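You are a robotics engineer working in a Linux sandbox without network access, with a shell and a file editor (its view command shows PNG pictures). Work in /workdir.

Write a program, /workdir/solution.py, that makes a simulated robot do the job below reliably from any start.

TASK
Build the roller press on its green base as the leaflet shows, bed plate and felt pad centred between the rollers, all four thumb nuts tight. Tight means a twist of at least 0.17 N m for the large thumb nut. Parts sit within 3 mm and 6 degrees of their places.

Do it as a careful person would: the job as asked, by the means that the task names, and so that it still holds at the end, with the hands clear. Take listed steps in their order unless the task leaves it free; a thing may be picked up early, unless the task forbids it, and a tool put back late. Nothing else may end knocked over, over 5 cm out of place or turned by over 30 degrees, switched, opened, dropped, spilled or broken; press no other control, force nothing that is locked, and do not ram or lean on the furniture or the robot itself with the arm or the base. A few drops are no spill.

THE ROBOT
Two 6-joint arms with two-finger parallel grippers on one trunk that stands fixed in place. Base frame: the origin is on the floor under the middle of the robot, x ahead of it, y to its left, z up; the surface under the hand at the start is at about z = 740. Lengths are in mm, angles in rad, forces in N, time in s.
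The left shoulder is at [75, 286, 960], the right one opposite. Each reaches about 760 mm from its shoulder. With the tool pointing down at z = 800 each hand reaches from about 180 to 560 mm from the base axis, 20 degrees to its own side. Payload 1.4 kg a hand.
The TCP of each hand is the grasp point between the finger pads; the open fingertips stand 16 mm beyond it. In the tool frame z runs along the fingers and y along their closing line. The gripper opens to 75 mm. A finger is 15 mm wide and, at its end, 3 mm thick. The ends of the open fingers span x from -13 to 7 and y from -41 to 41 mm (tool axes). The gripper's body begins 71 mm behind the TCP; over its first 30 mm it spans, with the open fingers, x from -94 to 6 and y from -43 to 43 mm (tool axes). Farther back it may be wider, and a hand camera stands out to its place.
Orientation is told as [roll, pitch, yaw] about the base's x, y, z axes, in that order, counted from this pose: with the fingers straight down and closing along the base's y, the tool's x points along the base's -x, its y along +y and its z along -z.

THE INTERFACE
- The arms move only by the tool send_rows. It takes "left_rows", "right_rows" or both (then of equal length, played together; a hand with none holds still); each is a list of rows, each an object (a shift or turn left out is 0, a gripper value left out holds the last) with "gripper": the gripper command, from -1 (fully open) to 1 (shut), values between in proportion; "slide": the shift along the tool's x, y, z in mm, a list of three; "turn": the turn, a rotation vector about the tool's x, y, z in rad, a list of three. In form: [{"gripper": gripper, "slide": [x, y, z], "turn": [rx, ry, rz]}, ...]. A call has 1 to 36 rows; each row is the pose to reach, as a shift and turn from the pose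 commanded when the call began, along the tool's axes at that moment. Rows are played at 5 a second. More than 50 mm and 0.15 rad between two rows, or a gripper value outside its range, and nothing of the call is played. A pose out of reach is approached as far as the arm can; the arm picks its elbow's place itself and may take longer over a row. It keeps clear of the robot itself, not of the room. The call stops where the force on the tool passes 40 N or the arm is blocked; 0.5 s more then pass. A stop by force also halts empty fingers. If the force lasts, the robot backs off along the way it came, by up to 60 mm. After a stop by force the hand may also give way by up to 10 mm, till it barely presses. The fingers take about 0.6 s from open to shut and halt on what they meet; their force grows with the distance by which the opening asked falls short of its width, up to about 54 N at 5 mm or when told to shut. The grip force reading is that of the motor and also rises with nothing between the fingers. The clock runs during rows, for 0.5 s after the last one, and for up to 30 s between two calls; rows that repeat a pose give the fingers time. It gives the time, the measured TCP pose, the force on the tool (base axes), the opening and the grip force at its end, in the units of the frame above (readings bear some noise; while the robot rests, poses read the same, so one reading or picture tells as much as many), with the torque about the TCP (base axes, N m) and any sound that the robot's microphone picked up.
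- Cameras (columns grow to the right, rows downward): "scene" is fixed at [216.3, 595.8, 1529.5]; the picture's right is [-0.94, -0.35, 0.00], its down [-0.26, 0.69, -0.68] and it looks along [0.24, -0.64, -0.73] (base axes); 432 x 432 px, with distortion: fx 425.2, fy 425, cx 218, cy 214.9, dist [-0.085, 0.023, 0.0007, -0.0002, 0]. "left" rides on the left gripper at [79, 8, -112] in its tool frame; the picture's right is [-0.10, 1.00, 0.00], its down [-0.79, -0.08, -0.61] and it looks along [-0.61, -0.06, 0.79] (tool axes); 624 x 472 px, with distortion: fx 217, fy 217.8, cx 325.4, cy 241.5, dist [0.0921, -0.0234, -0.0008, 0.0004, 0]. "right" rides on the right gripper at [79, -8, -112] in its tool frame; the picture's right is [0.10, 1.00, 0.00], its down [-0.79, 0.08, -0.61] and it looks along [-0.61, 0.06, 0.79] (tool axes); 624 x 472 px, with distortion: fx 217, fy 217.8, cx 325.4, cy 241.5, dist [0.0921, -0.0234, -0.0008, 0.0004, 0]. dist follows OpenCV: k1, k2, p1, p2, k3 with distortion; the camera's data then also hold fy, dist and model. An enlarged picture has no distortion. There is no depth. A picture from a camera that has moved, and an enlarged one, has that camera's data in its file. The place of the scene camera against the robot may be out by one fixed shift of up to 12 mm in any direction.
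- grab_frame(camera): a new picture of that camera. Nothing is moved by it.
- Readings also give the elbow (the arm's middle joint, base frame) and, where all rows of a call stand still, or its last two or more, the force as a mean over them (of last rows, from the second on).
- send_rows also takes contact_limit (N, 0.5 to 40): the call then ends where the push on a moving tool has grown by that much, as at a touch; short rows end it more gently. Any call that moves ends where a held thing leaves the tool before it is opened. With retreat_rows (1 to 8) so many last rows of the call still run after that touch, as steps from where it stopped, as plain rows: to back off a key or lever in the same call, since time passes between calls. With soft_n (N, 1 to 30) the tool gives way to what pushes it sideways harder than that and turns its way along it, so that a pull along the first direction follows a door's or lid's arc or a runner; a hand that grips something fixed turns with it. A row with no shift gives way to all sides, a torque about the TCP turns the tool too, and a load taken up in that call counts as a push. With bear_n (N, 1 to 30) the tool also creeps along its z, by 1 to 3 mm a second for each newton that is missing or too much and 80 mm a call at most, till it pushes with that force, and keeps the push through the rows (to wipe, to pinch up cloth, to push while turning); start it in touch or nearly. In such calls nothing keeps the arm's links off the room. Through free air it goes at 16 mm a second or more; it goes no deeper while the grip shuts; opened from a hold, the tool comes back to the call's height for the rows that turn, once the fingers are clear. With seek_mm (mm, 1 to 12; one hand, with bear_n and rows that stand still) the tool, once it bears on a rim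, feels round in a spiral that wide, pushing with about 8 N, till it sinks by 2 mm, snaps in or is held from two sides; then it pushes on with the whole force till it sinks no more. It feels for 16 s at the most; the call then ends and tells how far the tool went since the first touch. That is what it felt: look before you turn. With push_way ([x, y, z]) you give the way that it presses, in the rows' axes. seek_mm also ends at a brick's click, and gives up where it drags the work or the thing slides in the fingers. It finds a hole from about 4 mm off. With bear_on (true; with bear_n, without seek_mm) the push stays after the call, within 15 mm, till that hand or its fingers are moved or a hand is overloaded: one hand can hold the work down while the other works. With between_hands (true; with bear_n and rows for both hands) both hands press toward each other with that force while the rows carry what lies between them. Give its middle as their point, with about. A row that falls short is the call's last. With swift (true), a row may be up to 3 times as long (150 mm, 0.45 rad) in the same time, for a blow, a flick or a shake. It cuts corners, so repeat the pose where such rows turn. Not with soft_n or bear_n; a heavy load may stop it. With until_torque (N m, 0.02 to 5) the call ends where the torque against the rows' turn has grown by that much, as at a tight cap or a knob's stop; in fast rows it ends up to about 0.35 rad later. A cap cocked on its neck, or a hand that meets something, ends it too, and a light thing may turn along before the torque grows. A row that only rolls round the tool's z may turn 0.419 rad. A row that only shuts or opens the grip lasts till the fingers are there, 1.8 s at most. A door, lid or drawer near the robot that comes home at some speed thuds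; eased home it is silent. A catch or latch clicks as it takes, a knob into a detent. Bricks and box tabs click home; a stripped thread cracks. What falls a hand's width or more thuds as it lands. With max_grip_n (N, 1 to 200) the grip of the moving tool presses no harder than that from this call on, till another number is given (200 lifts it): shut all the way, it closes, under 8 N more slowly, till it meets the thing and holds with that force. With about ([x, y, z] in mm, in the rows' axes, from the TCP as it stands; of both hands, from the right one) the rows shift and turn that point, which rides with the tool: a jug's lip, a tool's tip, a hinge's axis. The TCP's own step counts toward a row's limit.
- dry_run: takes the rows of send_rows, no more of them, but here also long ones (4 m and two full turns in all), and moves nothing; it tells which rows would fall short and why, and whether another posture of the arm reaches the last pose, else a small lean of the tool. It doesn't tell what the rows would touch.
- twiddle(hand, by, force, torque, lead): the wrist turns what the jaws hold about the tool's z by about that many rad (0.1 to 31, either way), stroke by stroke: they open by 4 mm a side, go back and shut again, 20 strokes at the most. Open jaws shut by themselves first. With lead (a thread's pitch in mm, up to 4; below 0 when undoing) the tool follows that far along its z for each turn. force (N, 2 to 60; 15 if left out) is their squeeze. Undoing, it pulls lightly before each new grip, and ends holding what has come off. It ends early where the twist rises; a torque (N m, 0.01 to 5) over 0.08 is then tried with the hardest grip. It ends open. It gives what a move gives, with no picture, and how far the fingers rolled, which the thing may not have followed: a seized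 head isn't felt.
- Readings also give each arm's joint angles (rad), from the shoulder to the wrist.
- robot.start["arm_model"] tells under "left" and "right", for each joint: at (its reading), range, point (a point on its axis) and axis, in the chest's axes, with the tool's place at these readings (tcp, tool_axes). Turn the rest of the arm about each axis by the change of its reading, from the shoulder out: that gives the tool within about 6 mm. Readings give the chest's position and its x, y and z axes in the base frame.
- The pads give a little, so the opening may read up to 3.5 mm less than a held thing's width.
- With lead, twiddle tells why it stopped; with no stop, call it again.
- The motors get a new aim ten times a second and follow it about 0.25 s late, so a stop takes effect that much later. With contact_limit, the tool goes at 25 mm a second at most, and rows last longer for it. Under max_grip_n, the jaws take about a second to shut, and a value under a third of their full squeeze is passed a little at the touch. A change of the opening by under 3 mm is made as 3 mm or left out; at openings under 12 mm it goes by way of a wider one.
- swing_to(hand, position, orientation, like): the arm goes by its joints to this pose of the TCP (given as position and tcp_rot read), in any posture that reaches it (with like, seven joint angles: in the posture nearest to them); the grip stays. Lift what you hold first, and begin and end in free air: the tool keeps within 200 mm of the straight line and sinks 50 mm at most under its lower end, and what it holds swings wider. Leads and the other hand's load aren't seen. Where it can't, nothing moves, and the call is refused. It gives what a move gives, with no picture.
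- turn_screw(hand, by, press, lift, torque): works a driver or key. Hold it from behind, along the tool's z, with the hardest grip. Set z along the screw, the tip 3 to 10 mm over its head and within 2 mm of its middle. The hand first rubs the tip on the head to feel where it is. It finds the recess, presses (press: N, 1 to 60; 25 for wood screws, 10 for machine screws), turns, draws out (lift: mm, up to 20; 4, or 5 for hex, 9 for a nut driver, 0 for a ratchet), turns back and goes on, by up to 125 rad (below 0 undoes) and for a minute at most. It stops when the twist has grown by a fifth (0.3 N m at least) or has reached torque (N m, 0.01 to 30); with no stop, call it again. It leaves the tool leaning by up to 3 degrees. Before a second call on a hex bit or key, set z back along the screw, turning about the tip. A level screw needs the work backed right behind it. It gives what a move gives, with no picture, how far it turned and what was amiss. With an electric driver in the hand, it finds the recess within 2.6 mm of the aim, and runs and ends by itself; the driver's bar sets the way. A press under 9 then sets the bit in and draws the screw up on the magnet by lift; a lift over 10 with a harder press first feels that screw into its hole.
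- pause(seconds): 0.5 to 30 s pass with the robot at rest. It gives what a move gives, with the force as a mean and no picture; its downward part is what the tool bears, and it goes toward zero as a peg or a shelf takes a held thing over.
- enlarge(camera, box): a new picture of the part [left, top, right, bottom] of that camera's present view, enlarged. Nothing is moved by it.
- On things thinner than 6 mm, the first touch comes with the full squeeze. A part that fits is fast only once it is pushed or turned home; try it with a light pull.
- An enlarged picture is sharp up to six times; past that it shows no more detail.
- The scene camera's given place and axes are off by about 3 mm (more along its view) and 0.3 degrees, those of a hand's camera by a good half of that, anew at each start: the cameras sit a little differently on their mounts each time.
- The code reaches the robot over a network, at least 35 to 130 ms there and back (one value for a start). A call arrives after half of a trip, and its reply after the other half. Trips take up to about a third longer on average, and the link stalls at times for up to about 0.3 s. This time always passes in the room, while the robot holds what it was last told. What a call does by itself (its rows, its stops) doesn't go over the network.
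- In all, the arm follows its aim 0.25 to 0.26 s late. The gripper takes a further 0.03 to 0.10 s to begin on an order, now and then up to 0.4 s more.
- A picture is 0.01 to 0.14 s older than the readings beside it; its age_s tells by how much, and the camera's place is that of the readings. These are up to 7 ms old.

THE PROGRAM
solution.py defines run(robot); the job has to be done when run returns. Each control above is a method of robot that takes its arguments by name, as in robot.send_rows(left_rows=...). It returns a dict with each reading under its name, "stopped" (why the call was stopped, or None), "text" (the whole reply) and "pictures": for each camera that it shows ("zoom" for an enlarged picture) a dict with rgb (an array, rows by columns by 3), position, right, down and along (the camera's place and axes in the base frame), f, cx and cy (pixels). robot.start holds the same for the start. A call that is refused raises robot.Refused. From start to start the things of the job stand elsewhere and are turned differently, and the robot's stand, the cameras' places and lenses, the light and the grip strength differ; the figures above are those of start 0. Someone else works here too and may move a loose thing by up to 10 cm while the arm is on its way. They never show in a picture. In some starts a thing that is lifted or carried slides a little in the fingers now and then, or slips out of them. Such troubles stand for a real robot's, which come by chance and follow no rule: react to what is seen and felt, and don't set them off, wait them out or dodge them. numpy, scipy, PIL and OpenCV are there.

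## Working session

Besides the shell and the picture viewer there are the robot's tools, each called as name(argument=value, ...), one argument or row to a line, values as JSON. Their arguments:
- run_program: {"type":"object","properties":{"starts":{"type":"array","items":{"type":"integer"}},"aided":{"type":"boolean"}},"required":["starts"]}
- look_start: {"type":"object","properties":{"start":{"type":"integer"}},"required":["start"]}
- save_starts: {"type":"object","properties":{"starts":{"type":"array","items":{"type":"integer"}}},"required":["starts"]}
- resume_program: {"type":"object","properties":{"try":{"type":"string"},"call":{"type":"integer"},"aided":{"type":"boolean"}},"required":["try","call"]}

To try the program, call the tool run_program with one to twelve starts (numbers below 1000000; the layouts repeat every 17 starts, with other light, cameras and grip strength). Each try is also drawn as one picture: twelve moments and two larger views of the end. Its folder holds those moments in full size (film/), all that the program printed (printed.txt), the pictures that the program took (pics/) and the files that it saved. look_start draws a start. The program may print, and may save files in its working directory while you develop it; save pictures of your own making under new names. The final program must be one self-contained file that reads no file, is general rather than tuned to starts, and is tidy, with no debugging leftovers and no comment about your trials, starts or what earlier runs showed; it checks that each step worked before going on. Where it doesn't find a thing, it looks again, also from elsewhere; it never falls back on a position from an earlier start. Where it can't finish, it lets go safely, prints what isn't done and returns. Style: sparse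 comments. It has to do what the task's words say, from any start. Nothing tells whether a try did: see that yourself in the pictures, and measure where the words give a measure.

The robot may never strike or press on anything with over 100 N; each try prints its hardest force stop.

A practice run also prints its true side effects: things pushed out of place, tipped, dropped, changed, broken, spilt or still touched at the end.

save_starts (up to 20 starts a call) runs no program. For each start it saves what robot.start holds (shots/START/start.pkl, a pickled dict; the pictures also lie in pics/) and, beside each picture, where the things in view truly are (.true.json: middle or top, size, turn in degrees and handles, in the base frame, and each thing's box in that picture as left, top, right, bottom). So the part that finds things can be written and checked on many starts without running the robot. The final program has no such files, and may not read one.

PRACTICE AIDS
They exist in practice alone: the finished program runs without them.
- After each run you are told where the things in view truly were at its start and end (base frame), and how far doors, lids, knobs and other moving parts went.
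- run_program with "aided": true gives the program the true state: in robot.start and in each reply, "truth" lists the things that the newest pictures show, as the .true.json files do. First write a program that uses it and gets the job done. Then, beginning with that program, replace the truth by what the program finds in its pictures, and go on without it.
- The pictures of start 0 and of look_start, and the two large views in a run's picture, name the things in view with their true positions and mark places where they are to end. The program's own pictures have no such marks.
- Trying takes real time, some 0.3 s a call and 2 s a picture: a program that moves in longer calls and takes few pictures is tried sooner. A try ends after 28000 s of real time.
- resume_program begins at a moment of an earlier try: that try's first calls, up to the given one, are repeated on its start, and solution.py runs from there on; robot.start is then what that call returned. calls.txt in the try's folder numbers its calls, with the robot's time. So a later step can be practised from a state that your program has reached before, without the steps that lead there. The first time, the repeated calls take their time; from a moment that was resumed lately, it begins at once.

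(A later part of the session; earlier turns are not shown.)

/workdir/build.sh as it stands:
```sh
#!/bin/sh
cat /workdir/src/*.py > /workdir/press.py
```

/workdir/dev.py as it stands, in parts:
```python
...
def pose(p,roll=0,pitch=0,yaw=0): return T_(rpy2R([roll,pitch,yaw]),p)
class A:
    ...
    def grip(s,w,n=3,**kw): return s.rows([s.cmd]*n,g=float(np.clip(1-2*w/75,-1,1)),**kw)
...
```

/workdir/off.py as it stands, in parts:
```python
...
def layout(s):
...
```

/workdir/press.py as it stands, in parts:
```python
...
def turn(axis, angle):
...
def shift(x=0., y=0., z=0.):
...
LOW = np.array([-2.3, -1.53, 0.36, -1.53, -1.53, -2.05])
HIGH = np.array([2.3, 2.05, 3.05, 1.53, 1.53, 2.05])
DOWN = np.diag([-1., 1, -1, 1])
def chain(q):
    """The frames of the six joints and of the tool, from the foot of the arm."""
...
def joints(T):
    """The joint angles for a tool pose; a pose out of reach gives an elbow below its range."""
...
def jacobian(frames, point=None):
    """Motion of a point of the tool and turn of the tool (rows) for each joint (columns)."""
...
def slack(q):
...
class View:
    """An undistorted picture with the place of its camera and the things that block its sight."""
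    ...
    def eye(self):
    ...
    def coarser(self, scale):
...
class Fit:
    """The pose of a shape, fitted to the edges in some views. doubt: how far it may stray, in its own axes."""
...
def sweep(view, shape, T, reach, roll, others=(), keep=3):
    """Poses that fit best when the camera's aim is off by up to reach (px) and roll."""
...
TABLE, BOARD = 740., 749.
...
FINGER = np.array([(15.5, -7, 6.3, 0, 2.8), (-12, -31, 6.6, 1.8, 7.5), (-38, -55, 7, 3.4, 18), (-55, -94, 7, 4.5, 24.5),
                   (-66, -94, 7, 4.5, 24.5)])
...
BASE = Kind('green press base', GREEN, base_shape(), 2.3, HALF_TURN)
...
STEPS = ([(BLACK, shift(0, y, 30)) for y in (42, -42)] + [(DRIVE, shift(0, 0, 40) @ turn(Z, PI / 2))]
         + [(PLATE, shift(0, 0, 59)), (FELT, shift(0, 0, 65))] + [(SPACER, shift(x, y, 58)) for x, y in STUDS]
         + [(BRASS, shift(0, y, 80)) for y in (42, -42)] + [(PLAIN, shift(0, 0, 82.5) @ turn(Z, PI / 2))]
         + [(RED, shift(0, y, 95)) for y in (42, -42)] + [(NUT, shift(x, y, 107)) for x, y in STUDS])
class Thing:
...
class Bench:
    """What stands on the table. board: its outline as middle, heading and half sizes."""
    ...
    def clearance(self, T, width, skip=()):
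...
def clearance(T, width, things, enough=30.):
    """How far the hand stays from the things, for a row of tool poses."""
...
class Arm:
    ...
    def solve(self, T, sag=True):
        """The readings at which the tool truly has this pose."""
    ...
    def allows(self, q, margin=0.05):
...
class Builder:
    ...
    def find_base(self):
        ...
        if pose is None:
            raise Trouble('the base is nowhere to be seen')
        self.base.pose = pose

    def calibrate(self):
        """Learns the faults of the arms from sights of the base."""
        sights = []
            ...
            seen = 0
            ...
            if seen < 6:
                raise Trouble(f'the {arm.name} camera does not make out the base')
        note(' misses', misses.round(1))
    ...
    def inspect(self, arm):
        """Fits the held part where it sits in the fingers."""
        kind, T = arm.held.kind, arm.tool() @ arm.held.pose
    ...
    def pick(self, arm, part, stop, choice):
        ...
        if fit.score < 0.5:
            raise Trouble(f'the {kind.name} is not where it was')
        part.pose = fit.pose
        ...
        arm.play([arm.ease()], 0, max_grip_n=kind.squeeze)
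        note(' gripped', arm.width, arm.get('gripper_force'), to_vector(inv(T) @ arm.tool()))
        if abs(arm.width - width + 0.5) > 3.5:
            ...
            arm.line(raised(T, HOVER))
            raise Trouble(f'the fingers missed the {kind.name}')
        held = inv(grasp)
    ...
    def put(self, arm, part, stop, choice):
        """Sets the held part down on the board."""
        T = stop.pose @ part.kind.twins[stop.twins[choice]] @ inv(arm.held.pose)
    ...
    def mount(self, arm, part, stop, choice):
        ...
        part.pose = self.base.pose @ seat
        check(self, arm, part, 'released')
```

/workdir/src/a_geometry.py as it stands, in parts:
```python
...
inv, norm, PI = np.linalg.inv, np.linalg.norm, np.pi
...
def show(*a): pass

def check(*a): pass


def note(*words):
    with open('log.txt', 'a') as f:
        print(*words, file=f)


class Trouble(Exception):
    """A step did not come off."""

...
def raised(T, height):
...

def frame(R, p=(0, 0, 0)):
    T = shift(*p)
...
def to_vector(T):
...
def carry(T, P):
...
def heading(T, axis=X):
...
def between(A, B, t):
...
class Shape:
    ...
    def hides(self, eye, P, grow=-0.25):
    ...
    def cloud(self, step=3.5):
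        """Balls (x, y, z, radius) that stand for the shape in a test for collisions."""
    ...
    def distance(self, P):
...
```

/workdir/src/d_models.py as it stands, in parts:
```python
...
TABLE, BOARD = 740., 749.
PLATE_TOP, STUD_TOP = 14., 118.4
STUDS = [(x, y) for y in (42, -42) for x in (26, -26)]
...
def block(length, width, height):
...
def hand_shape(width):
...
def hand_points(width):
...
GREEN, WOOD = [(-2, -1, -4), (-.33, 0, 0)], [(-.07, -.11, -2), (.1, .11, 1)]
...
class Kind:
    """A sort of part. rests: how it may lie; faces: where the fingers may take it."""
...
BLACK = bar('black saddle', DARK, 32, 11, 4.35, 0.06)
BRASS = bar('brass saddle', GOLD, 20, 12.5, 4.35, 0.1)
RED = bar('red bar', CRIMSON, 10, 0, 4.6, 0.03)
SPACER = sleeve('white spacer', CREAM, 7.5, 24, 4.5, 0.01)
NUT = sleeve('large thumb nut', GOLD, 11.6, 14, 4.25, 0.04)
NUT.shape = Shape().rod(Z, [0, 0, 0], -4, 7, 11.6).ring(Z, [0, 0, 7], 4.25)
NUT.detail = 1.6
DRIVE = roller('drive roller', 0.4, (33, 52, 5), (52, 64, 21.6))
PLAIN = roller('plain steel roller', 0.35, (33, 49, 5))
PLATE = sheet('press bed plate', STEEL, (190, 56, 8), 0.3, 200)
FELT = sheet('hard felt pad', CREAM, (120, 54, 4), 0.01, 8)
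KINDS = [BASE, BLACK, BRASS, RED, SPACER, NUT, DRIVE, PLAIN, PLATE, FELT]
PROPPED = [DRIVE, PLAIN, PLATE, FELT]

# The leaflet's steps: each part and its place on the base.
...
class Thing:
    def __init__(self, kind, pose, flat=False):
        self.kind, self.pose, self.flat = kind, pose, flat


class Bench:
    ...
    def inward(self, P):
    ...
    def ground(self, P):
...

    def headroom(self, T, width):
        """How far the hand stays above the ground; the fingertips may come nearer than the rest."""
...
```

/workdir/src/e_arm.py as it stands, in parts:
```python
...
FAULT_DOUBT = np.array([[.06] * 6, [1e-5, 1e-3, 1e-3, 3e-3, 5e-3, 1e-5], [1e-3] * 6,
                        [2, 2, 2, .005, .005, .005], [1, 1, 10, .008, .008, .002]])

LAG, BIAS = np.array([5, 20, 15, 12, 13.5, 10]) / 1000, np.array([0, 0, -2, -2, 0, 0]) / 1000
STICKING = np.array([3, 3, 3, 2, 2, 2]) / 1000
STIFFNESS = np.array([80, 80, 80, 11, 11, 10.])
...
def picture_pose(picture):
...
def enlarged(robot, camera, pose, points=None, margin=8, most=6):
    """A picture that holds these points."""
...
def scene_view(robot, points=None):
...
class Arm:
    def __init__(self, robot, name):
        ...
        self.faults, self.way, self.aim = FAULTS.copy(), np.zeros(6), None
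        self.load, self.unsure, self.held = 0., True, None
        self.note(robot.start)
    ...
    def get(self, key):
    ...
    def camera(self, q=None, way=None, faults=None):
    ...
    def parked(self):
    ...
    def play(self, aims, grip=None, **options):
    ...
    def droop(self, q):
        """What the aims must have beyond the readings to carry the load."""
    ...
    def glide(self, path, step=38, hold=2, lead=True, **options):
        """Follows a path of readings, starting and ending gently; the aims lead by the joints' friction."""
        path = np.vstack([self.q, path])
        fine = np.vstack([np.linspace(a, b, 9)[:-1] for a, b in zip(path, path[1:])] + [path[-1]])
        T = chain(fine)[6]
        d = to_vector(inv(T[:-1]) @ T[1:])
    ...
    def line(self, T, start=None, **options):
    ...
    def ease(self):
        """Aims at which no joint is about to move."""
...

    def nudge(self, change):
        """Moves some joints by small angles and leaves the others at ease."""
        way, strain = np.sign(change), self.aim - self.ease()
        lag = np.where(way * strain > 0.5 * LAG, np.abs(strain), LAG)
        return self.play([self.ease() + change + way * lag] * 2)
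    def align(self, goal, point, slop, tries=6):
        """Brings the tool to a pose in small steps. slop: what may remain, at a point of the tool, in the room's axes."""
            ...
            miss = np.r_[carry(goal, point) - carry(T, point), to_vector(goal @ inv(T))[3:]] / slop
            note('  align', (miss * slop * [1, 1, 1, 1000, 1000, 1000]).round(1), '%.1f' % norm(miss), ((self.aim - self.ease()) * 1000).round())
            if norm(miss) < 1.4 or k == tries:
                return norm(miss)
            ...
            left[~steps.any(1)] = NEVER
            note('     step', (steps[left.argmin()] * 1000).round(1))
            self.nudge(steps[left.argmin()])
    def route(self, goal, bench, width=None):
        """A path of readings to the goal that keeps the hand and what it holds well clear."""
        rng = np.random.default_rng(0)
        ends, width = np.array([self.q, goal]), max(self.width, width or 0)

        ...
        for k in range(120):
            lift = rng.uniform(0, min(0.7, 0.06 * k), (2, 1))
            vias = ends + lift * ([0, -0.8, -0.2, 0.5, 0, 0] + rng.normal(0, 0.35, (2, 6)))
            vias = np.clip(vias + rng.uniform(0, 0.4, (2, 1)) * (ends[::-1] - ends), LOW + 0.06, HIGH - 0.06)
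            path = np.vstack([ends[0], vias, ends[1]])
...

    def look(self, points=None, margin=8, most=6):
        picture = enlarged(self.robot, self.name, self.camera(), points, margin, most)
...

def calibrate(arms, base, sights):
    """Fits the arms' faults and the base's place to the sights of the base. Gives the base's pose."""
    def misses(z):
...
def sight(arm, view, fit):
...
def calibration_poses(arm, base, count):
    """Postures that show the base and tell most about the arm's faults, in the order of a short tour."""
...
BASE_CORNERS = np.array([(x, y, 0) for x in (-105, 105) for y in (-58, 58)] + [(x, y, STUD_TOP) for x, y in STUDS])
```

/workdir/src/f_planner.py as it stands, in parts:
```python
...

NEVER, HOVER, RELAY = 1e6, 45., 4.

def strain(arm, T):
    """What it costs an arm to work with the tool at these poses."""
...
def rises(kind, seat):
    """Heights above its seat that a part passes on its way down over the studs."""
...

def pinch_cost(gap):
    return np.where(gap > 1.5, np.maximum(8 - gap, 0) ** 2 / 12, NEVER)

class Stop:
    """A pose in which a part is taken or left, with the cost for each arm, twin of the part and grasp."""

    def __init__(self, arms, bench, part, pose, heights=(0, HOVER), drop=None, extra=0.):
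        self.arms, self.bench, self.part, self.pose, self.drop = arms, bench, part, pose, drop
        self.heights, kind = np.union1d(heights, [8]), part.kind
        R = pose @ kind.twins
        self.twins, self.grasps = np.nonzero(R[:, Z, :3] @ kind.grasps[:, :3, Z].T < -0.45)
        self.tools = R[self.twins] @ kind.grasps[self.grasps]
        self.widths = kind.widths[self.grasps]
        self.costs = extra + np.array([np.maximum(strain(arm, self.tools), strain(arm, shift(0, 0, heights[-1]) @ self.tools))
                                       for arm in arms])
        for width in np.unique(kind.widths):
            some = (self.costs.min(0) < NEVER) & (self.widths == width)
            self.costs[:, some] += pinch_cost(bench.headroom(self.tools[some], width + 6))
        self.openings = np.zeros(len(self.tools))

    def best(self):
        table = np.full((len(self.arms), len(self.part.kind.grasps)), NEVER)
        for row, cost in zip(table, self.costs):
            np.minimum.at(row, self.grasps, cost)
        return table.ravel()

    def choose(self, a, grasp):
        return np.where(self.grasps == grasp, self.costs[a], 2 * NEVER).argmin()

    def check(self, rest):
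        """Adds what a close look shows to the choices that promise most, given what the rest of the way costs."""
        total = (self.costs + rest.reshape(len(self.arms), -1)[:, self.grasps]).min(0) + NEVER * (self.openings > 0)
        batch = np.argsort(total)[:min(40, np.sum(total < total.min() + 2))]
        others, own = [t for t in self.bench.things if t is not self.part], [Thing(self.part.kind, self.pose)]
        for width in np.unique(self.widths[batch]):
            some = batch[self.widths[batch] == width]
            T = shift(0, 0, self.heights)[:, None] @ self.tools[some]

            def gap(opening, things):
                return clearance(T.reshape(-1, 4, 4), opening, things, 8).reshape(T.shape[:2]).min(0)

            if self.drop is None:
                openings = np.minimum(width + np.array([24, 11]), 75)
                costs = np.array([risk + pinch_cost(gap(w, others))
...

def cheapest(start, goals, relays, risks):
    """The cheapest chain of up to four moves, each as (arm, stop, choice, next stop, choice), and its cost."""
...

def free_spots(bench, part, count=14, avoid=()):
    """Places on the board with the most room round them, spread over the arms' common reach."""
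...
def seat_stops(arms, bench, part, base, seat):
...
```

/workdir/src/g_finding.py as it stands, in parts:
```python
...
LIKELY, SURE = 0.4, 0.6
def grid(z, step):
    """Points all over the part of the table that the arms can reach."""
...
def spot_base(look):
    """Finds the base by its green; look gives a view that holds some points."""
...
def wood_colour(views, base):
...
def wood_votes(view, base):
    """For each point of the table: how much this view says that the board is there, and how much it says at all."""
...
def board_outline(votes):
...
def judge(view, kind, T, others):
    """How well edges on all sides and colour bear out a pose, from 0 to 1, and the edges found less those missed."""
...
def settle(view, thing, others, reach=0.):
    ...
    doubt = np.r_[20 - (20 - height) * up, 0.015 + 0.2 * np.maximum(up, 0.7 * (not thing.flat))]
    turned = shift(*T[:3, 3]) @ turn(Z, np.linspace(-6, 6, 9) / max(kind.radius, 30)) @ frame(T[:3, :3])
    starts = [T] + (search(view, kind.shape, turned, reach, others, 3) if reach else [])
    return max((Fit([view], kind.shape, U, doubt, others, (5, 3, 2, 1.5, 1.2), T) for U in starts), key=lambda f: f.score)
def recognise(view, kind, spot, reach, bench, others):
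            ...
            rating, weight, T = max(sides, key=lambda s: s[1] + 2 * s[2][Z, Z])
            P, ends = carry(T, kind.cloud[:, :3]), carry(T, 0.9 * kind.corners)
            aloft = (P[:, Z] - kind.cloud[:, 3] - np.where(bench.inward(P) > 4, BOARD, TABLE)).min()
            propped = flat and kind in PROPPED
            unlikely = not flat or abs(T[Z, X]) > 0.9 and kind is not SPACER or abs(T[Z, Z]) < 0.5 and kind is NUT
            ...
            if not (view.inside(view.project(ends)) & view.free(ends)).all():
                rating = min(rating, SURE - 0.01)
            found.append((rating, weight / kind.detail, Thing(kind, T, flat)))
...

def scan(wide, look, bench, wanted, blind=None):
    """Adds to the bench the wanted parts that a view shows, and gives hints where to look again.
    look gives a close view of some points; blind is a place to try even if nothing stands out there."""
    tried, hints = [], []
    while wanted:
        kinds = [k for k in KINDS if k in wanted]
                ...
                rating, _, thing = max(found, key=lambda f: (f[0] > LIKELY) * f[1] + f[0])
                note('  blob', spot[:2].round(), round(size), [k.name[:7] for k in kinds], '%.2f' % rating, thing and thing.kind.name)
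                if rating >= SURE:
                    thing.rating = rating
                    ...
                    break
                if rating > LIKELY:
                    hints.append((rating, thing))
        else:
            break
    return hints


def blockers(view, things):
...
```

View /workdir/runs/021_start8/film.png

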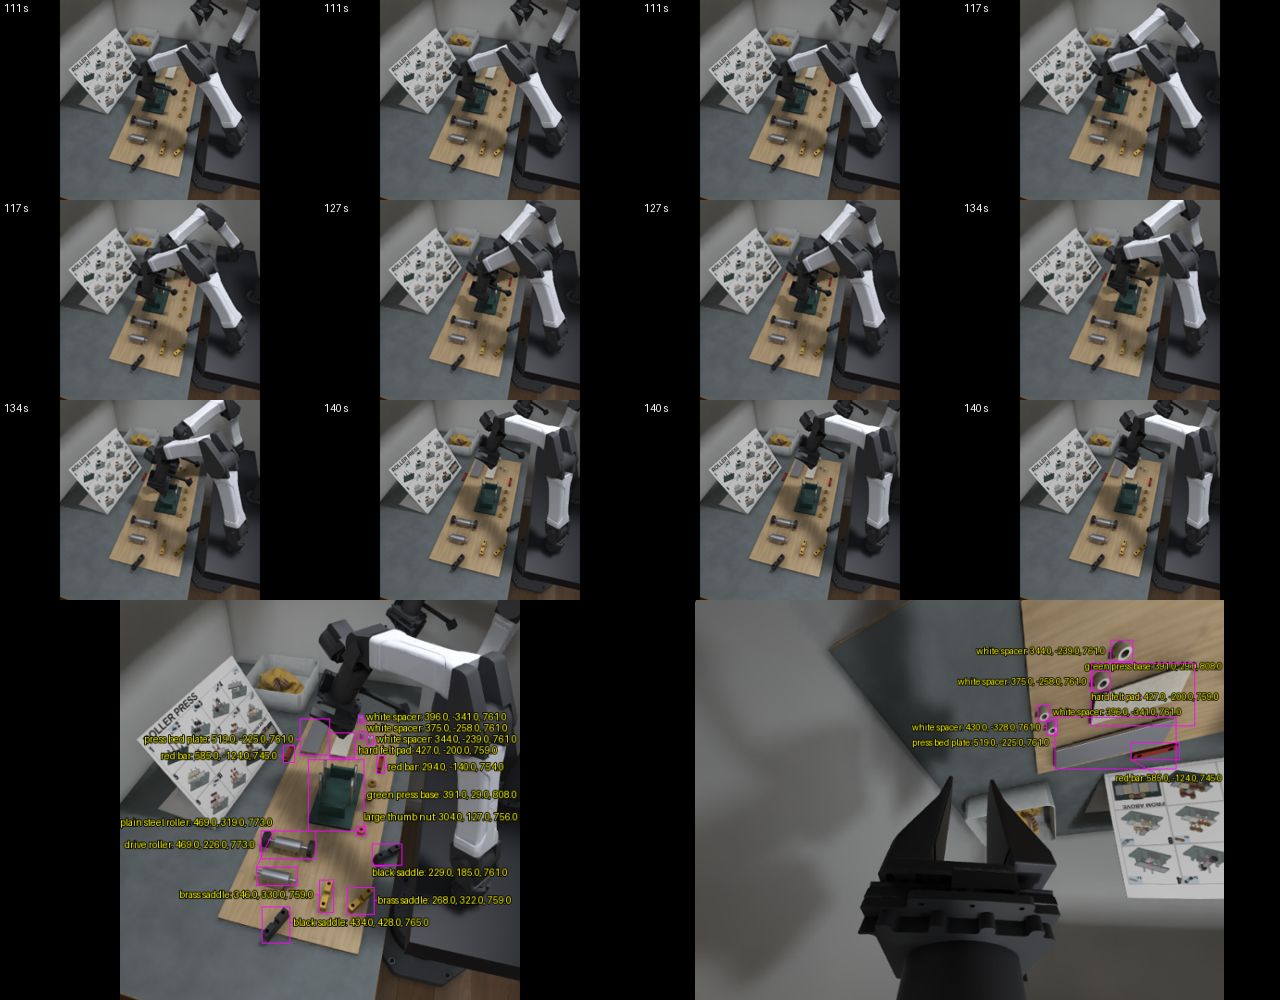

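```bash
cd /workdir; cat >> src/f_planner.py <<'E'
def strokes(arms, bench, nut):
    """The widest swing round a nut that an arm can make: the arm and its tool poses, clockwise."""
    angles, best = np.radians(np.arange(0, 720, 7.5)), (0., None, None)
    others = [t for t in bench.things if t is not nut]
    for arm, tilt in itertools.product(arms, np.radians([0, 8, 16, 24, 32, 40])):
        G = shift(0, 0, -4 + 6.3 * np.sin(tilt)) @ turn(Y, -tilt) @ DOWN @ shift(5 * np.tan(tilt), 0, -FINGER[0, 0])
        T = shift(*nut.pose[:3, 3]) @ turn(Z, -angles) @ G
        q = arm.solve(T)
        ok = arm.allows(q, 0.1) & (q[:, 2] > 0.75)
        ok[ok] = clearance(T[ok], 40, others, 8) > 3
        runs = np.split(np.arange(len(T)), np.flatnonzero(~(ok[1:] & ok[:-1]) | (np.abs(np.diff(q, axis=0)).max(1) > 0.5)) + 1)
        run = max(runs, key=len)
        run = run[max(0, len(run) - 28) // 2:][:28]
        worth = (angles[run[-1]] - angles[run[0]]) * (1 - 0.6 * tilt) * min(1, q[run, 2].min())
        if worth > best[0]:
            best = worth, arm, T[run]
    return best


E
./build.sh; cat > s6.py <<'E'
from off import *
arms,bench0=layout(8)
for x,y,yaw in [(385,0,90),(385,80,90),(420,40,90),(435,0,90),(435,80,90),(455,40,90),(470,40,90),(485,0,90),(485,80,90),(505,40,90),(555,40,90)]:
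    B=shift(x,y,BOARD)@turn(Z,np.radians(yaw)); bench=Bench([Thing(BASE,B)],bench0.board,np.array([400,500.])); o=[]; t0=time.time()
    for kind,seat in STEPS:
        part=Thing(kind,np.eye(4)); risks=np.tile(kind.risks,2); cs=[]
        stops=seat_stops(arms,bench,part,B,seat)
        for a in (0,1):
            r=risks+NEVER*(np.arange(len(risks))//len(kind.risks)!=a); best=NEVER
            for st in stops:
                while True:
                    c=st.best()+r; g=c.argmin()%len(kind.grasps); i=st.choose(a,g)
                    if c.min()>=best or st.openings[i]: break
                    st.check(r)
                best=min(best,c.min())
            cs.append(best)
        o.append(kind.name.split()[-1][:3]+':'+'/'.join('%.1f'%c if c<99 else '-' for c in cs)); bench.things.append(Thing(kind,B@seat))
    for n in bench.things[-4:]:
        w,a,T=strokes(arms,bench,n); o.append('[%s %.1f %d°]'%(a.name[0],(len(T)-1)*.131,round(np.degrees(np.arccos(-T[0,2,2])))) if a else '[-]')
    print(x,y,*o,'%.0fs'%(time.time()-t0),flush=True)
E
python s6.py
```

```text
385 0 sad:1.9/1.9 sad:1.9/1.9 rol:1.9/1.9 pla:3.1/3.1 pad:5.5/5.5 spa:2.5/2.4 spa:2.4/2.5 spa:2.4/2.5 spa:2.5/2.4 sad:0.7/0.7 sad:0.7/0.7 rol:0.8/0.8 bar:3.2/3.2 bar:3.5/3.5 nut:1.2/1.4 nut:1.4/1.2 nut:1.4/1.5 nut:1.5/1.4 [l 2.6 8°] [r 2.6 8°] [l 2.5 8°] [r 2.5 8°] 62s
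385 80 sad:1.9/1.9 sad:1.9/1.9 rol:1.9/1.9 pla:2.6/3.1 pad:4.0/5.7 spa:2.5/2.5 spa:2.4/2.5 spa:2.4/3.1 spa:2.4/2.6 sad:0.7/0.7 sad:0.7/1.0 rol:0.8/0.9 bar:3.2/3.5 bar:3.2/3.7 nut:1.2/1.5 nut:1.2/1.4 nut:1.2/1.9 nut:1.4/1.8 [l 2.4 8°] [r 2.6 8°] [l 2.2 8°] [l 1.8 0°] 61s
420 40 sad:1.9/1.9 sad:1.9/1.9 rol:1.9/1.9 pla:3.0/3.1 pad:4.7/5.7 spa:2.5/2.5 spa:2.4/2.5 spa:2.5/3.1 spa:2.5/2.6 sad:0.7/0.7 sad:0.7/1.1 rol:0.8/0.9 bar:3.2/3.4 bar:3.6/3.7 nut:1.2/1.5 nut:1.2/1.4 nut:1.4/1.9 nut:1.6/1.8 [l 2.5 8°] [r 2.6 8°] [l 2.4 8°] [r 1.8 24°] 55s
435 0 sad:1.9/1.9 sad:1.9/1.9 rol:1.9/1.9 pla:3.1/3.1 pad:5.3/5.3 spa:2.5/2.4 spa:2.4/2.5 spa:2.5/2.6 spa:2.6/2.5 sad:0.7/0.7 sad:1.0/1.0 rol:0.8/0.8 bar:3.3/3.3 bar:3.7/3.7 nut:1.3/1.5 nut:1.5/1.3 nut:1.8/1.9 nut:1.9/1.8 [l 2.5 8°] [r 2.5 8°] [l 1.8 16°] [r 1.8 16°] 54s
435 80 sad:1.9/1.9 sad:1.9/1.9 rol:1.9/1.9 pla:2.4/3.1 pad:4.2/5.7 spa:2.5/2.5 spa:2.5/2.5 spa:2.5/4.0 spa:2.5/3.1 sad:0.7/1.0 sad:0.7/1.5 rol:0.8/1.2 bar:3.2/3.6 bar:3.5/4.1 nut:1.2/1.8 nut:1.2/1.5 nut:1.4/2.1 nut:1.5/1.9 [l 2.4 8°] [r 2.6 8°] [l 2.2 8°] [l 1.6 8°] 57s
455 40 sad:1.9/1.9 sad:1.9/1.9 rol:1.9/1.9 pla:2.9/3.1 pad:4.5/5.7 spa:2.5/2.5 spa:2.4/2.5 spa:2.5/3.3 spa:2.6/2.7 sad:0.7/0.7 sad:1.0/1.5 rol:0.8/0.9 bar:3.2/3.6 bar:3.8/4.1 nut:1.2/1.8 nut:1.4/1.5 nut:1.8/2.1 nut:1.9/1.9 [l 2.4 8°] [r 2.5 8°] [l 1.8 16°] [r 1.6 32°] 49s
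470 40 sad:1.9/1.9 sad:1.9/1.9 rol:1.9/1.9 pla:2.8/3.1 pad:4.5/5.7 spa:2.5/2.5 spa:2.4/2.5 spa:2.6/3.7 spa:2.6/3.1 sad:0.7/1.0 sad:1.1/1.5 rol:0.8/1.0 bar:3.3/3.6 bar:3.9/4.1 nut:1.3/1.8 nut:1.5/1.5 nut:1.9/2.2 nut:2.0/2.1 [l 2.4 8°] [r 2.5 8°] [l 1.6 24°] [r 1.4 32°] 45s
485 0 sad:1.9/1.9 sad:2.0/2.0 rol:1.9/1.9 pla:3.1/3.1 pad:4.9/4.9 spa:2.5/2.5 spa:2.5/2.5 spa:2.7/3.1 spa:3.1/2.7 sad:0.7/0.7 sad:1.5/1.5 rol:0.9/0.9 bar:3.6/3.6 bar:4.1/4.1 nut:1.5/1.8 nut:1.8/1.5 nut:2.1/2.2 nut:2.2/2.1 [l 2.4 8°] [r 2.4 8°] [l 1.4 32°] [r 1.4 32°] 39s
485 80 sad:1.9/1.9 sad:1.9/2.2 rol:1.9/2.9 pla:2.4/3.1 pad:4.2/5.7 spa:2.5/2.7 spa:2.5/2.6 spa:2.6/4.4 spa:2.6/3.8 sad:0.7/1.1 sad:1.2/1.8 rol:0.8/2.0 bar:3.2/3.9 bar:3.6/4.1 nut:1.2/1.9 nut:1.4/1.8 nut:1.6/2.5 nut:2.0/2.3 [l 2.2 8°] [l 1.6 8°] [l 1.6 24°] [r 1.2 40°] 49s
505 40 sad:1.9/1.9 sad:2.1/2.4 rol:1.9/2.5 pla:2.7/3.1 pad:4.4/5.7 spa:2.5/2.5 spa:2.5/2.5 spa:2.6/4.1 spa:3.1/3.2 sad:0.7/1.1 sad:1.7/2.0 rol:0.9/1.7 bar:3.6/3.8 bar:4.1/4.2 nut:1.4/1.9 nut:1.7/1.8 nut:1.9/2.7 nut:2.3/2.3 [l 2.4 8°] [r 1.7 24°] [l 1.3 32°] [r 1.2 40°] 41s
555 40 sad:1.9/1.9 sad:4.3/- rol:3.2/6.0 pla:3.5/3.6 pad:4.6/5.8 spa:2.5/2.7 spa:2.5/2.8 spa:3.2/5.2 spa:4.0/4.1 sad:1.2/1.5 sad:4.5/5.2 rol:1.5/2.7 bar:3.9/4.1 bar:6.2/6.7 nut:1.9/2.3 nut:2.0/2.1 nut:2.8/3.3 nut:2.7/2.8 [l 1.6 24°] [r 1.4 32°] [l 0.9 40°] [r 0.7 40°] 38s
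```

```bash
cd /workdir; python - <<'E'
p='src/a_geometry.py'; s=open(p).read()
s=s.replace('''    with open('log.txt', 'a') as f:
        print(*words, file=f)''','''    with open('log.txt', 'a') as f:
        print(*[w.round(3 if np.abs(w).max() < 0.3 else 1) if isinstance(w, np.ndarray) else round(float(w), 2) if isinstance(w, float) else w for w in words], file=f)''')
s=s.replace('''def frame(R''','''def spun(T, angle, point=None):
    """A pose turned about the upright through a point, or through its own origin."""
    p = np.moveaxis(T[..., :3, 3] if point is None else np.asarray(point), -1, 0)
    return shift(*p) @ turn(Z, angle) @ shift(*-p) @ T


def frame(R''')
open(p,'w').write(s)

p='src/d_models.py'; s=open(p).read()
s=s.replace("NUT.detail = 1.6","NUT.detail, NUT.twins = 1.6, NUT.twins[::2]")
s=s.replace('''PROPPED = [DRIVE, PLAIN, PLATE, FELT]
''','''PROPPED = {kind: Kind('stand', WOOD, block(*size)) for kind, size in
           ((DRIVE, (46, 46, 18)), (PLAIN, (46, 46, 18)), (PLATE, (170, 56, 8)), (FELT, (110, 54, 8)))}
THREAD = 7.
''')
s=s.replace('''    def __init__(self, kind, pose, flat=False):
        self.kind, self.pose, self.flat = kind, pose, flat
''','''    def __init__(self, kind, pose, flat=True):
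        self.kind, self.pose, self.flat = kind, pose, flat

    def gap(self, kind, T, skip=1):
        """How far a part stays from this thing, for a row of its poses."""
        P = carry(inv(self.pose) @ T, kind.cloud[::skip, :3])
        return (self.kind.shape.distance(P) - kind.cloud[::skip, 3]).min(-1)
''')
s=s.replace('''    def headroom(self''','''    def sunk(self, kind, T):
        """How deep a part would lie in the ground."""
        P = carry(T, kind.cloud[:, :3])
        return (np.where(self.inward(P) > 3, BOARD, TABLE) + kind.cloud[:, 3] - P[..., Z]).max(-1)

    def headroom(self''')
open(p,'w').write(s)

p='src/e_arm.py'; s=open(p).read()
s=s.replace("[2, 2, 2, .005, .005, .005], [1, 1, 10, .008, .008, .002]])","[2, 2, 2, .005, .005, .005], [3, 3, 10, .008, .008, .002]])")
s=s.replace("self.load, self.unsure, self.held = 0., True, None","self.load, self.unsure, self.held, self.pinch, self.wood = 0., True, None, 0., None")
s=s.replace('''        path = np.vstack([self.q, path])
        fine =''','''        path = np.vstack([self.q, path])
        path = path[:1 + max(1, np.argmin(np.r_[slack(path[1:]) > 0, False]))].clip(LOW, HIGH)
        fine =''')
s=s.replace('''    def nudge(self''','''    def grip(self, opening, **options):
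        """Eases the arm, then moves the fingers."""
        self.play([self.ease()] * 3, opening, grip_row=1, **options)

    def nudge(self''')
s=s.replace("np.abs(strain), LAG)","np.minimum(np.abs(strain), 2 * LAG), LAG)")
a=s.index("    def look(self"); b=s.index("def calibrate(arms")
s=s[:a]+'''    def look(self, points=None, margin=8, detail=9.):
        """A view that holds these points, with no more than so many pixels to the millimetre."""
        lens, pose = self.robot.start['pictures'][self.name], self.camera()
        most = 1 if points is None else np.clip(detail * norm(points.mean(0) - pose[:3, 3]) / lens['f'], 1, 6)
        picture = enlarged(self.robot, self.name, pose, points, margin, most)
        self.q = joints(inv(self.foot) @ picture_pose(picture) @ inv(self.mount))
        return View(picture, self.camera(), [(hand_shape(self.width), self.tool(), 1.5)], self.wood)

    def vantages(self, points, bench, distance):
        """Postures in which the camera has a free sight of some points, the nearest and steepest first."""
        n, middle = 6000, points.mean(0)
        spot = turn(Y, RNG.uniform(-.35, .35, n)) @ turn(X, RNG.uniform(.4, .6, n))
        lean = RNG.uniform(0, 0.7, n)
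        eye = (shift(*middle) @ turn(Z, RNG.uniform(-PI, PI, n)) @ turn(Y, lean) @ shift(0, 0, distance * RNG.uniform(.9, 1.1, n))
               @ turn(X, PI) @ turn(Z, RNG.uniform(-PI, PI, n)))
        T = eye @ inv(spot) @ inv(self.mount)
        q = self.solve(T)
        good = np.flatnonzero(self.allows(q, 0.15) & (T[:, Z, Z] < -0.4) & (q[:, 2] > 0.9))
        good = good[np.argsort(2 * lean[good] + np.abs(q[good] - self.q).max(1))][:150]
        good = good[bench.clearance(T[good], 75) > 28]
        hidden = hand_shape(75).hides(self.mount[:3, 3], carry(inv(T[good]), points).reshape(-1, 3), 4)
        hidden = hidden.reshape(-1, len(points))
        for thing in bench.things:
            if 0 < thing.kind.shape.distance(carry(inv(thing.pose), middle)) < 90:
                own = carry(inv(thing.pose), points)
                for row, place in zip(hidden, carry(inv(thing.pose), eye[good, :3, 3])):
                    row |= thing.kind.shape.hides(place, own)
        return q[good[np.argsort(hidden.sum(1), kind='stable')]]


def perform(aims, grip=None, grip_row=0, **options):
    """Sends the arms' joint aims as rows. Gives the reason if they were not all played."""
    path = np.array([np.vstack([arm.aim, q]) for arm, q in aims.items()])
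    T = chain(path)[6]
    d = to_vector(inv(T[:, :-1]) @ T[:, 1:])
    size = np.maximum(norm(d[..., :3], axis=2) / 47, norm(d[..., 3:], axis=2) / 0.142).max(0)
    parts = (size / (3 if options.get('swift') else 1) + 1).astype(int)
    aims = {arm: np.vstack([np.linspace(a, b, n + 1)[1:] for a, b, n in zip(q, q[1:], parts)])
            for arm, q in zip(aims, path)}
    for i in range(0, parts.sum(), 36):
        for arm, q in aims.items():
            rows = [{'slide': v[:3].tolist(), 'turn': v[3:].tolist()}
                    for v in to_vector(inv(chain(arm.aim)[6]) @ chain(q[i:i + 36])[6])]
            if grip is not None and i == 0:
                rows[parts[:grip_row].sum()]['gripper'] = float(np.clip(1 - grip / 37.5, -1, 1))
            options[arm.name + '_rows'] = rows
        reply = arm.robot.send_rows(**options)
        short = any('out of reach' in key for key in reply)
        reason = reply['stopped'] or short and 'a pose was out of reach'
        for arm, q in aims.items():
            arm.aim = q[i + len(rows) - 1]
            arm.note(reply)
            if reason:
                note('  STOPPED', reason, short and reply['text'][:300])
                arm.aim, arm.unsure = arm.q, arm.unsure or short
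            if arm.held and (arm.width < arm.pinch - 4 or 'left the tool' in str(reason)):
                arm.pinch = 0.
                raise Trouble(f'the {arm.held.kind.name} slipped out of the fingers')
        if reason:
            return reason


'''+s[b:]
s=s.replace("        rng = np.random.default_rng(0)\n        ends,","        ends,").replace("lift = rng.","lift = RNG.").replace("+ rng.normal","+ RNG.normal").replace("vias + rng.","vias + RNG.")
s=s.replace("STICKING =","RNG = np.random.default_rng(0)\nSTICKING =")
s=s.replace("""            note('  align', (miss * slop * [1, 1, 1, 1000, 1000, 1000]).round(1), '%.1f' % norm(miss), ((self.aim - self.ease()) * 1000).round())
""","""            note('      align', (miss * slop * [1, 1, 1, 1000, 1000, 1000]).round(1), '%.1f' % norm(miss), ((self.aim - self.ease()) * 1000).round())
""").replace("note('     step'","note('         step'")
open(p,'w').write(s)

p='src/f_planner.py'; s=open(p).read()
a=s.index("class Stop:"); b=s.index("def cheapest")
s=s[:a]+'''class Stop:
    """A pose in which a part is taken or left, with the cost for each arm, twin of the part and grasp.
    With skews, the fingers may also close askew and so turn the part their way."""

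    def __init__(self, arms, bench, part, pose, heights=(0, HOVER), drop=None, extra=0., skews=(0.,)):
        self.arms, self.bench, self.part, self.pose, self.drop = arms, bench, part, pose, drop
        self.heights, kind = np.union1d(heights, [8]), part.kind
        R = pose @ kind.twins
        self.twins, self.grasps = np.tile(np.nonzero(R[:, Z, :3] @ kind.grasps[:, :3, Z].T < -0.45), len(skews))
        self.skews = np.repeat(skews, len(self.twins) // len(skews))
        self.tools = R[self.twins] @ kind.grasps[self.grasps]
        self.tools = spun(self.tools, self.skews, pads(self.tools))
        self.widths = kind.widths[self.grasps]
        self.costs = np.array([np.maximum(strain(arm, self.tools), strain(arm, raised(self.tools, heights[-1]))) for arm in arms])
        self.costs += extra + (self.skews != 0) + 0.15 * self.widths * np.abs(self.skews)
        for width in np.unique(kind.widths):
            some = (self.costs.min(0) < NEVER) & (self.widths == width)
            self.costs[:, some] += pinch_cost(bench.headroom(self.tools[some], width + 6))
        self.openings = np.zeros(len(self.tools))

    def best(self):
        table = np.full((len(self.arms), len(self.part.kind.grasps)), NEVER)
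        for row, cost in zip(table, self.costs):
            np.minimum.at(row, self.grasps, cost)
        return table.ravel()

    def choose(self, a, grasp):
        return np.where(self.grasps == grasp, self.costs[a], 2 * NEVER).argmin()

    def check(self, rest):
        """Adds what a close look shows to the choices that promise most, given what the rest of the way costs."""
        total = (self.costs + rest.reshape(len(self.arms), -1)[:, self.grasps]).min(0) + NEVER * (self.openings > 0)
        batch, kind = np.argsort(total)[:min(40, np.sum(total < total.min() + 2))], self.part.kind
        others, own = [t for t in self.bench.things if t is not self.part], [Thing(kind, self.pose)]
        for width, skew in set(zip(self.widths[batch], self.skews[batch])):
            some = batch[(self.widths[batch] == width) & (self.skews[batch] == skew)]
            T = shift(0, 0, self.heights)[:, None] @ self.tools[some]

            def gap(opening, things):
                return clearance(T.reshape(-1, 4, 4), opening, things, 8).reshape(T.shape[:2]).min(0)

            if self.drop is None:
                openings = np.minimum(width + np.array([24, 11]) + 30 * abs(skew), 75)
                costs = np.array([risk + pinch_cost(gap(w, others))
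                                  + NEVER * ((gap(w, own) < 1) | (self.bench.headroom(T[0], w) < 6.5))
                                  for w, risk in zip(openings, (0, 0.7))])
            else:
                openings, shut = np.minimum(width + np.array([14, 6]), 75), gap(width, others)
                costs = np.array([risk + pinch_cost(np.minimum(gap(w, others) + 2, shut)) for w, risk in zip(openings, (0, 0.3))])
            if skew:
                U = spun(self.pose, skew, pads(T[0]))
                costs += NEVER * (np.min([t.gap(kind, U, 3) for t in others], 0) < 3)
                costs += NEVER * (self.bench.sunk(kind, U) > max(self.bench.sunk(kind, self.pose), 0) + 2)
            self.openings[some] = openings[costs.argmin(0)]
            for cost, arm in zip(self.costs, self.arms):
                cost[some] += costs.min(0) + NEVER * ~arm.allows(arm.solve(T, sag=False)).all(0)


'''+s[b:]
s=s.replace('''def pinch_cost''','''def pads(T):
    return carry(T, [-2, 0, 10])


def pinch_cost''')
a=s.index("def free_spots"); b=s.index("def strokes")
s=s[:a]+'''def free_spots(bench, part, count=14):
    """Places on the board with the most room round them, spread over the arms' common reach."""
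    P = np.array([(x, y, BOARD + 5) for x in range(250, 520, 15) for y in range(-360, 361, 15)], float)
    room = np.min([bench.inward(P) + 25] + [t.kind.shape.distance(carry(inv(t.pose), P)) for t in bench.things if t is not part], 0)
    worth = np.where(room > min(part.kind.radius, 45) + 14, np.minimum(room, part.kind.radius + 45) - 0.05 * np.abs(P[:, Y])
                     - 0.05 * np.abs(P[:, X] - 370), -NEVER)
    spots = []
    while len(spots) < count and worth.max() > -NEVER:
        spots.append(P[worth.argmax()] - [0, 0, 5])
        worth[norm(P[:, :2] - spots[-1][:2], axis=1) < 55] = -NEVER
    return spots


def resting_stops(arms, bench, part, rests):
    kind, stops = part.kind, []
    for spot, rest in itertools.product(free_spots(bench, part), rests):
        for yaw in np.arange(6) * PI / 6 if kind not in (SPACER, NUT) else [0]:
            pose = shift(*spot) @ turn(Z, yaw) @ rest
            gap = min(t.gap(kind, pose, 3) for t in bench.things if t is not part)
            if gap > 12 and bench.inward(carry(pose, kind.corners)).min() > 6:
                stops.append(Stop(arms, bench, part, pose, extra=1.0 * (rest[Z, 3] > 22)))
    return stops


def seat_stops(arms, bench, part, base, seat):
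    kind = part.kind
    return [Stop(arms, bench, part, raised(base @ seat, drop), rises(kind, raised(seat, drop)), drop, 0.25 * drop * (kind is not NUT))
            for drop in ((THREAD,) if kind is NUT else (0, 3, 6, 10))]


def plan(arms, bench, part, goals, relayed):
    """Moves that bring a part to one of the goals, straight or by way of other places."""
    kind, relays, skews = part.kind, [], [0.]
    if relayed:
        rests = kind.rests[:1] if part.pose[Z, Z] > 0.9 or kind not in (BLACK, BRASS, RED) else kind.rests
        relays = resting_stops(arms, bench, part, rests)
        skews = [0.] + [s * a for s in (1, -1) for a in {PLATE: (.15, .26), FELT: (.15, .26)}.get(kind, (.25, .5))
                        if kind not in (SPACER, NUT, DRIVE, PLAIN)]
    return cheapest(Stop(arms, bench, part, part.pose, skews=skews), goals, relays, kind.risks)


def site(arms, bench, base):
    """Where the base is best to work on, of the places that it can be slid to."""
    def reach(B):
        studs = carry(B, [(x, y, 0) for x, y in STUDS])
        return np.min([norm(studs[:, :2] - arm.foot[:2, 3], axis=1) for arm in arms], 0).max()

    places = [(max(reach(shift(x, y) @ base.pose), 470) + 0.05 * np.hypot(x, y), x, y)
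              for x in range(0, -121, -6) for y in range(-40, 41, 10)]
    for _, x, y in sorted(places):
        way = shift(*np.outer((x, y), (.25, .5, .75, 1))) @ base.pose
        corners = carry(way[-1], BASE.corners)
        gaps = [Thing(BASE, B).gap(t.kind, t.pose, 3) - min(9, base.gap(t.kind, t.pose, 3) - 1)
                for B in way for t in bench.things if t is not base]
        if min(gaps) > 0 and bench.inward(corners).min() > 0:
            return way[-1] if reach(base.pose) > max(reach(way[-1]) + 20, 515) else None


def wall_grip(arm, bench, base, goal):
    """How an arm takes the base's wall on its side, in the base's frame."""
    side = arm.side * np.sign(base.pose[Y, X])
    G = np.array([shift(72 * side, 0, 45) @ turn(Z, yaw) @ turn(Y, pitch) @ DOWN @ shift(0, 0, -12)
                  for yaw in (PI / 2, -PI / 2) for pitch in np.radians(np.arange(-45, 46, 5))])
    cost = sum(strain(arm, raised(B @ G, h)) for B in (base.pose, goal) for h in (0, 80))
    cost += pinch_cost(np.min([bench.clearance(raised(base.pose @ G, h), 28) for h in (0, 20, 50)], 0))
    return G[cost.argmin()] if cost.min() < NEVER else None


'''+s[b:]
s=s.replace("G = shift(0, 0, -4 + 6.3 * np.sin(tilt))","G = shift(0, 0, -2.5 + 4 * np.sin(tilt))").replace("T = shift(*nut.pose[:3, 3]) @ turn(Z, -angles) @ G","T = shift(*nut.pose[:3, 3]) @ turn(Z, -angles) @ G")
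s=s.replace("ok[ok] = clearance(T[ok], 40, others, 8) > 3","ok[ok] = (clearance(T[ok], 40, others, 8) > 2) & arm.allows(arm.solve(raised(T[ok], 35)))")
s=s.replace("    return best\n","    return best[1:]\n")
open(p,'w').write(s)

p='src/g_finding.py'; s=open(p).read()
s=s.replace('''    turned = shift(*T[:3, 3]) @ turn(Z, np.linspace(-6, 6, 9) / max(kind.radius, 30)) @ frame(T[:3, :3])
''','''    turned = spun(T, np.linspace(-6, 6, 9) / max(kind.radius, 30))
''')
s=s.replace('''            P, ends = carry(T, kind.cloud[:, :3]), carry(T, 0.9 * kind.corners)
            aloft = (P[:, Z] - kind.cloud[:, 3] - np.where(bench.inward(P) > 4, BOARD, TABLE)).min()
''','''            aloft, ends = -bench.sunk(kind, T), carry(T, 0.9 * kind.corners)
''').replace("rating = min(rating, SURE - 0.01)","rating = min(rating, LIKELY + 0.08)")
s=s.replace("def scan(wide, look, bench, wanted, blind=None):","def scan(wide, look, bench, wanted, hints, blind=None):")
s=s.replace("shows, and gives hints where to look again.","shows, and to the hints those that are in doubt.")
s=s.replace("    tried, hints = [], []\n","    tried, earlier = [], list(hints)\n")
s=s.replace('''                if rating >= SURE:''','''                if rating > LIKELY:
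                    rating += 0.1 * sum(t.kind is thing.kind and norm((t.pose - thing.pose)[:3, 3]) < 5 for _, t in earlier)
                if rating >= SURE:''')
s=s.replace('''            break
    return hints
''','''            break
''')
s=s.replace("note('  blob'","note('    blob'")
open(p,'w').write(s)
E
cat > src/h_builder.py <<'E'
# ---------------------------------------------------------------- the work

class Builder:
    def __init__(self, robot):
        self.robot, self.arms = robot, [Arm(robot, name) for name in ('left', 'right')]
        self.base = Thing(BASE, shift(500, 50, BOARD) @ turn(Z, PI / 2))
        self.bench = Bench([self.base], self.base.pose, np.array([900., 900]))
        self.built, self.missing, self.last_seen = {}, [kind for kind, _ in STEPS], []

    # Moving

    def travel(self, arm, goal, grip=None, **options):
        for other in self.arms:
            if other is not arm and np.abs(other.q - other.parked()).max() > 0.15:
                self.drive(other, other.parked(), hold=0)
        self.drive(arm, goal, grip, **options)

    def drive(self, arm, goal, grip=None, **options):
        if arm.unsure:
            arm.swing(arm.ease())
        reason = arm.glide(arm.route(goal.clip(LOW + 0.04, HIGH - 0.04), self.bench, grip), grip=grip, **options)
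        if reason:
            raise Trouble(f'the {arm.name} arm did not get there: {reason}')

    def look_at(self, points, distance):
        """Brings a camera over these points; gives its arm, if either can."""
        for arm in sorted(self.arms, key=lambda a: a.side * (30 - points[:, Y].mean())):
            for q in arm.vantages(points, self.bench, distance)[:1]:
                self.travel(arm, q, 75)
                return arm

    # Looking

    def find_base(self):
        pose = spot_base(lambda points: scene_view(self.robot, points))
        for x, y in itertools.product((480, 380), (50, 200, -100)):
            if pose is None:
                arm = self.look_at(np.array([[x, y, BOARD]]), 380)
                pose = arm and spot_base(arm.look)
        if pose is None:
            raise Trouble('the base is nowhere to be seen')
        self.move_base(pose)

    def move_base(self, pose):
        self.base.pose = shift(*pose[:2, 3], BOARD) @ turn(Z, heading(pose))
        for part, seat in self.built.items():
            part.pose = self.base.pose @ seat

    def calibrate(self):
        """Learns the faults of the arms from sights of the base."""
        sights = []
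        for arm in self.arms:
            seen = 0
            for q in calibration_poses(arm, self.base.pose, 14):
                self.travel(arm, q, hold=3)
                view = arm.look(carry(self.base.pose, BASE_CORNERS), margin=40 if seen < 2 else 12)
                reach, roll, keep = ((0.22, 0.2, 6), (0.15, 0.2, 6), (0.15, 0.04, 3), (0.07, 0.04, 3))[min(seen, 3)]
                fit = max((Fit([view], BASE.shape, T) for T in sweep(view, BASE.shape, self.base.pose, reach * view.f, roll, keep=keep)),
                          key=lambda f: f.score, default=None)
                if fit and fit.score > 0.62:
                    sights.append(sight(arm, view, fit))
                    self.base.pose, misses = calibrate(self.arms, self.base.pose, sights)
                    seen += 1
                note('    calib', arm.name, fit and fit.score)
                if seen == 9:
                    break
            if seen < 6:
                raise Trouble(f'the {arm.name} camera does not make out the base')
        note(' misses', misses.max(), self.base.pose[:3, 3], heading(self.base.pose))

    def lookouts(self):
        offsets = [(60, 100), (-130, 100), (-130, 320), (40, 320)]
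        return [self.base.pose[:3, 3] + [x, side * y, 0] for side in (-1, 1) for x, y in offsets]

    def survey(self):
        """Finds the board and all parts."""
        views, places = {arm: [] for arm in self.arms}, self.lookouts()
        for place in places:
            arm = self.look_at(place[None], 370)
            if arm:
                views[arm].append(arm.look())
        votes = 0
        for arm, mine in views.items():
            arm.wood = wood_colour(mine, self.base.pose)
            for view in mine:
                view.wood = arm.wood
                votes += wood_votes(view, self.base.pose)
        self.bench.board, self.bench.half = board_outline(votes)
        self.search(places[::-1])

    def search(self, places):
        """Looks for the missing parts: at these places, where there are hints, then all over the table."""
        bench, hints, visits = self.bench, [], []
        P = grid(BOARD, 90).reshape(-1, 3)
        rest = sorted(P[bench.inward(P) > -55], key=lambda p: norm(p - places[0]))
        places, rest = [(p[None], None) for p in places], [(p[None], None) for p in self.lookouts()] + [(p[None], p) for p in rest]
        while self.missing:
            open_hints = [(rating, t) for rating, t in hints if t.kind in self.missing
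                          and sum(norm(t.pose[:3, 3] - p) < 25 for p in visits) < 2
                          and min(u.gap(t.kind, t.pose, 3) for u in bench.things) > -4]
            if places:
                points, blind = places.pop(0)
            elif open_hints:
                thing = max(open_hints, key=lambda h: h[0])[1]
                points, blind = carry(thing.pose, thing.kind.corners), thing.pose[:3, 3]
                visits.append(blind)
            elif rest:
                points, blind = rest.pop(0)
            else:
                raise Trouble('not found: ' + ', '.join(kind.name for kind in self.missing))
            note('  look', points.mean(0), blind is not None, [k.name[:7] for k in self.missing[:5]], len(self.missing))
            arm = self.look_at(points, 340 if blind is None else 290)
            if arm:
                scan(arm.look(), lambda points: arm.look(points, detail=2.2), bench, self.missing, hints, blind)

    def refit(self, arm, part):
        """Fits a part that should lie where it was last seen."""
        kind = part.kind
        view = arm.look(carry(part.pose, kind.corners * (1 + 12 / kind.half)), detail=1.3 * kind.detail)
        view = view.coarser(1.3 * kind.detail * norm(part.pose[:3, 3] - view.eye) / view.f)
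        others = blockers(view, [t for t in self.bench.things if t is not part])
        fit = settle(view, part, others, 10)
        rating = judge(view, kind, fit.pose, others)[0]
        show(view, kind, fit, others, 'refit')
        note('   refit', fit.score, rating, (fit.pose - part.pose)[:3, 3], to_vector(inv(part.pose) @ fit.pose)[3:])
        return fit.pose if max(rating, fit.score - 0.2) > LIKELY else None

    def inspect(self, arm, skew=0.):
        """Fits the held part where it sits in the fingers."""
        kind, T = arm.held.kind, arm.tool() @ arm.held.pose
        view = arm.look(carry(T, kind.corners * (1 + 8 / kind.half)), detail=1.5 * kind.detail)
        view = view.coarser(1.5 * kind.detail * norm(T[:3, 3] - view.eye) / view.f)
        tool = arm.tool()
        T, across = tool @ arm.held.pose, np.abs(arm.held.pose[Y, :3])
        doubt = np.r_[2.5 - 1.5 * across, 0.012 + 0.06 * across + 0.2 * abs(skew)]
        fit = Fit([view], kind.shape, T, doubt)
        pivot = tool @ shift(-2, 0, 10)
        slid = pivot @ turn(Y, np.linspace(-0.3, 0.3, 13)) @ inv(pivot) @ T
        for U in search(view, kind.shape, [*slid, *spun(T, np.linspace(0, -skew, 5), pads(tool))], 7, keep=3):
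            other = Fit([view], kind.shape, U, doubt * (1 + 2 * (fit.score < 0.5)), guess=T)
            fit = other if other.score > fit.score + 0.02 else fit
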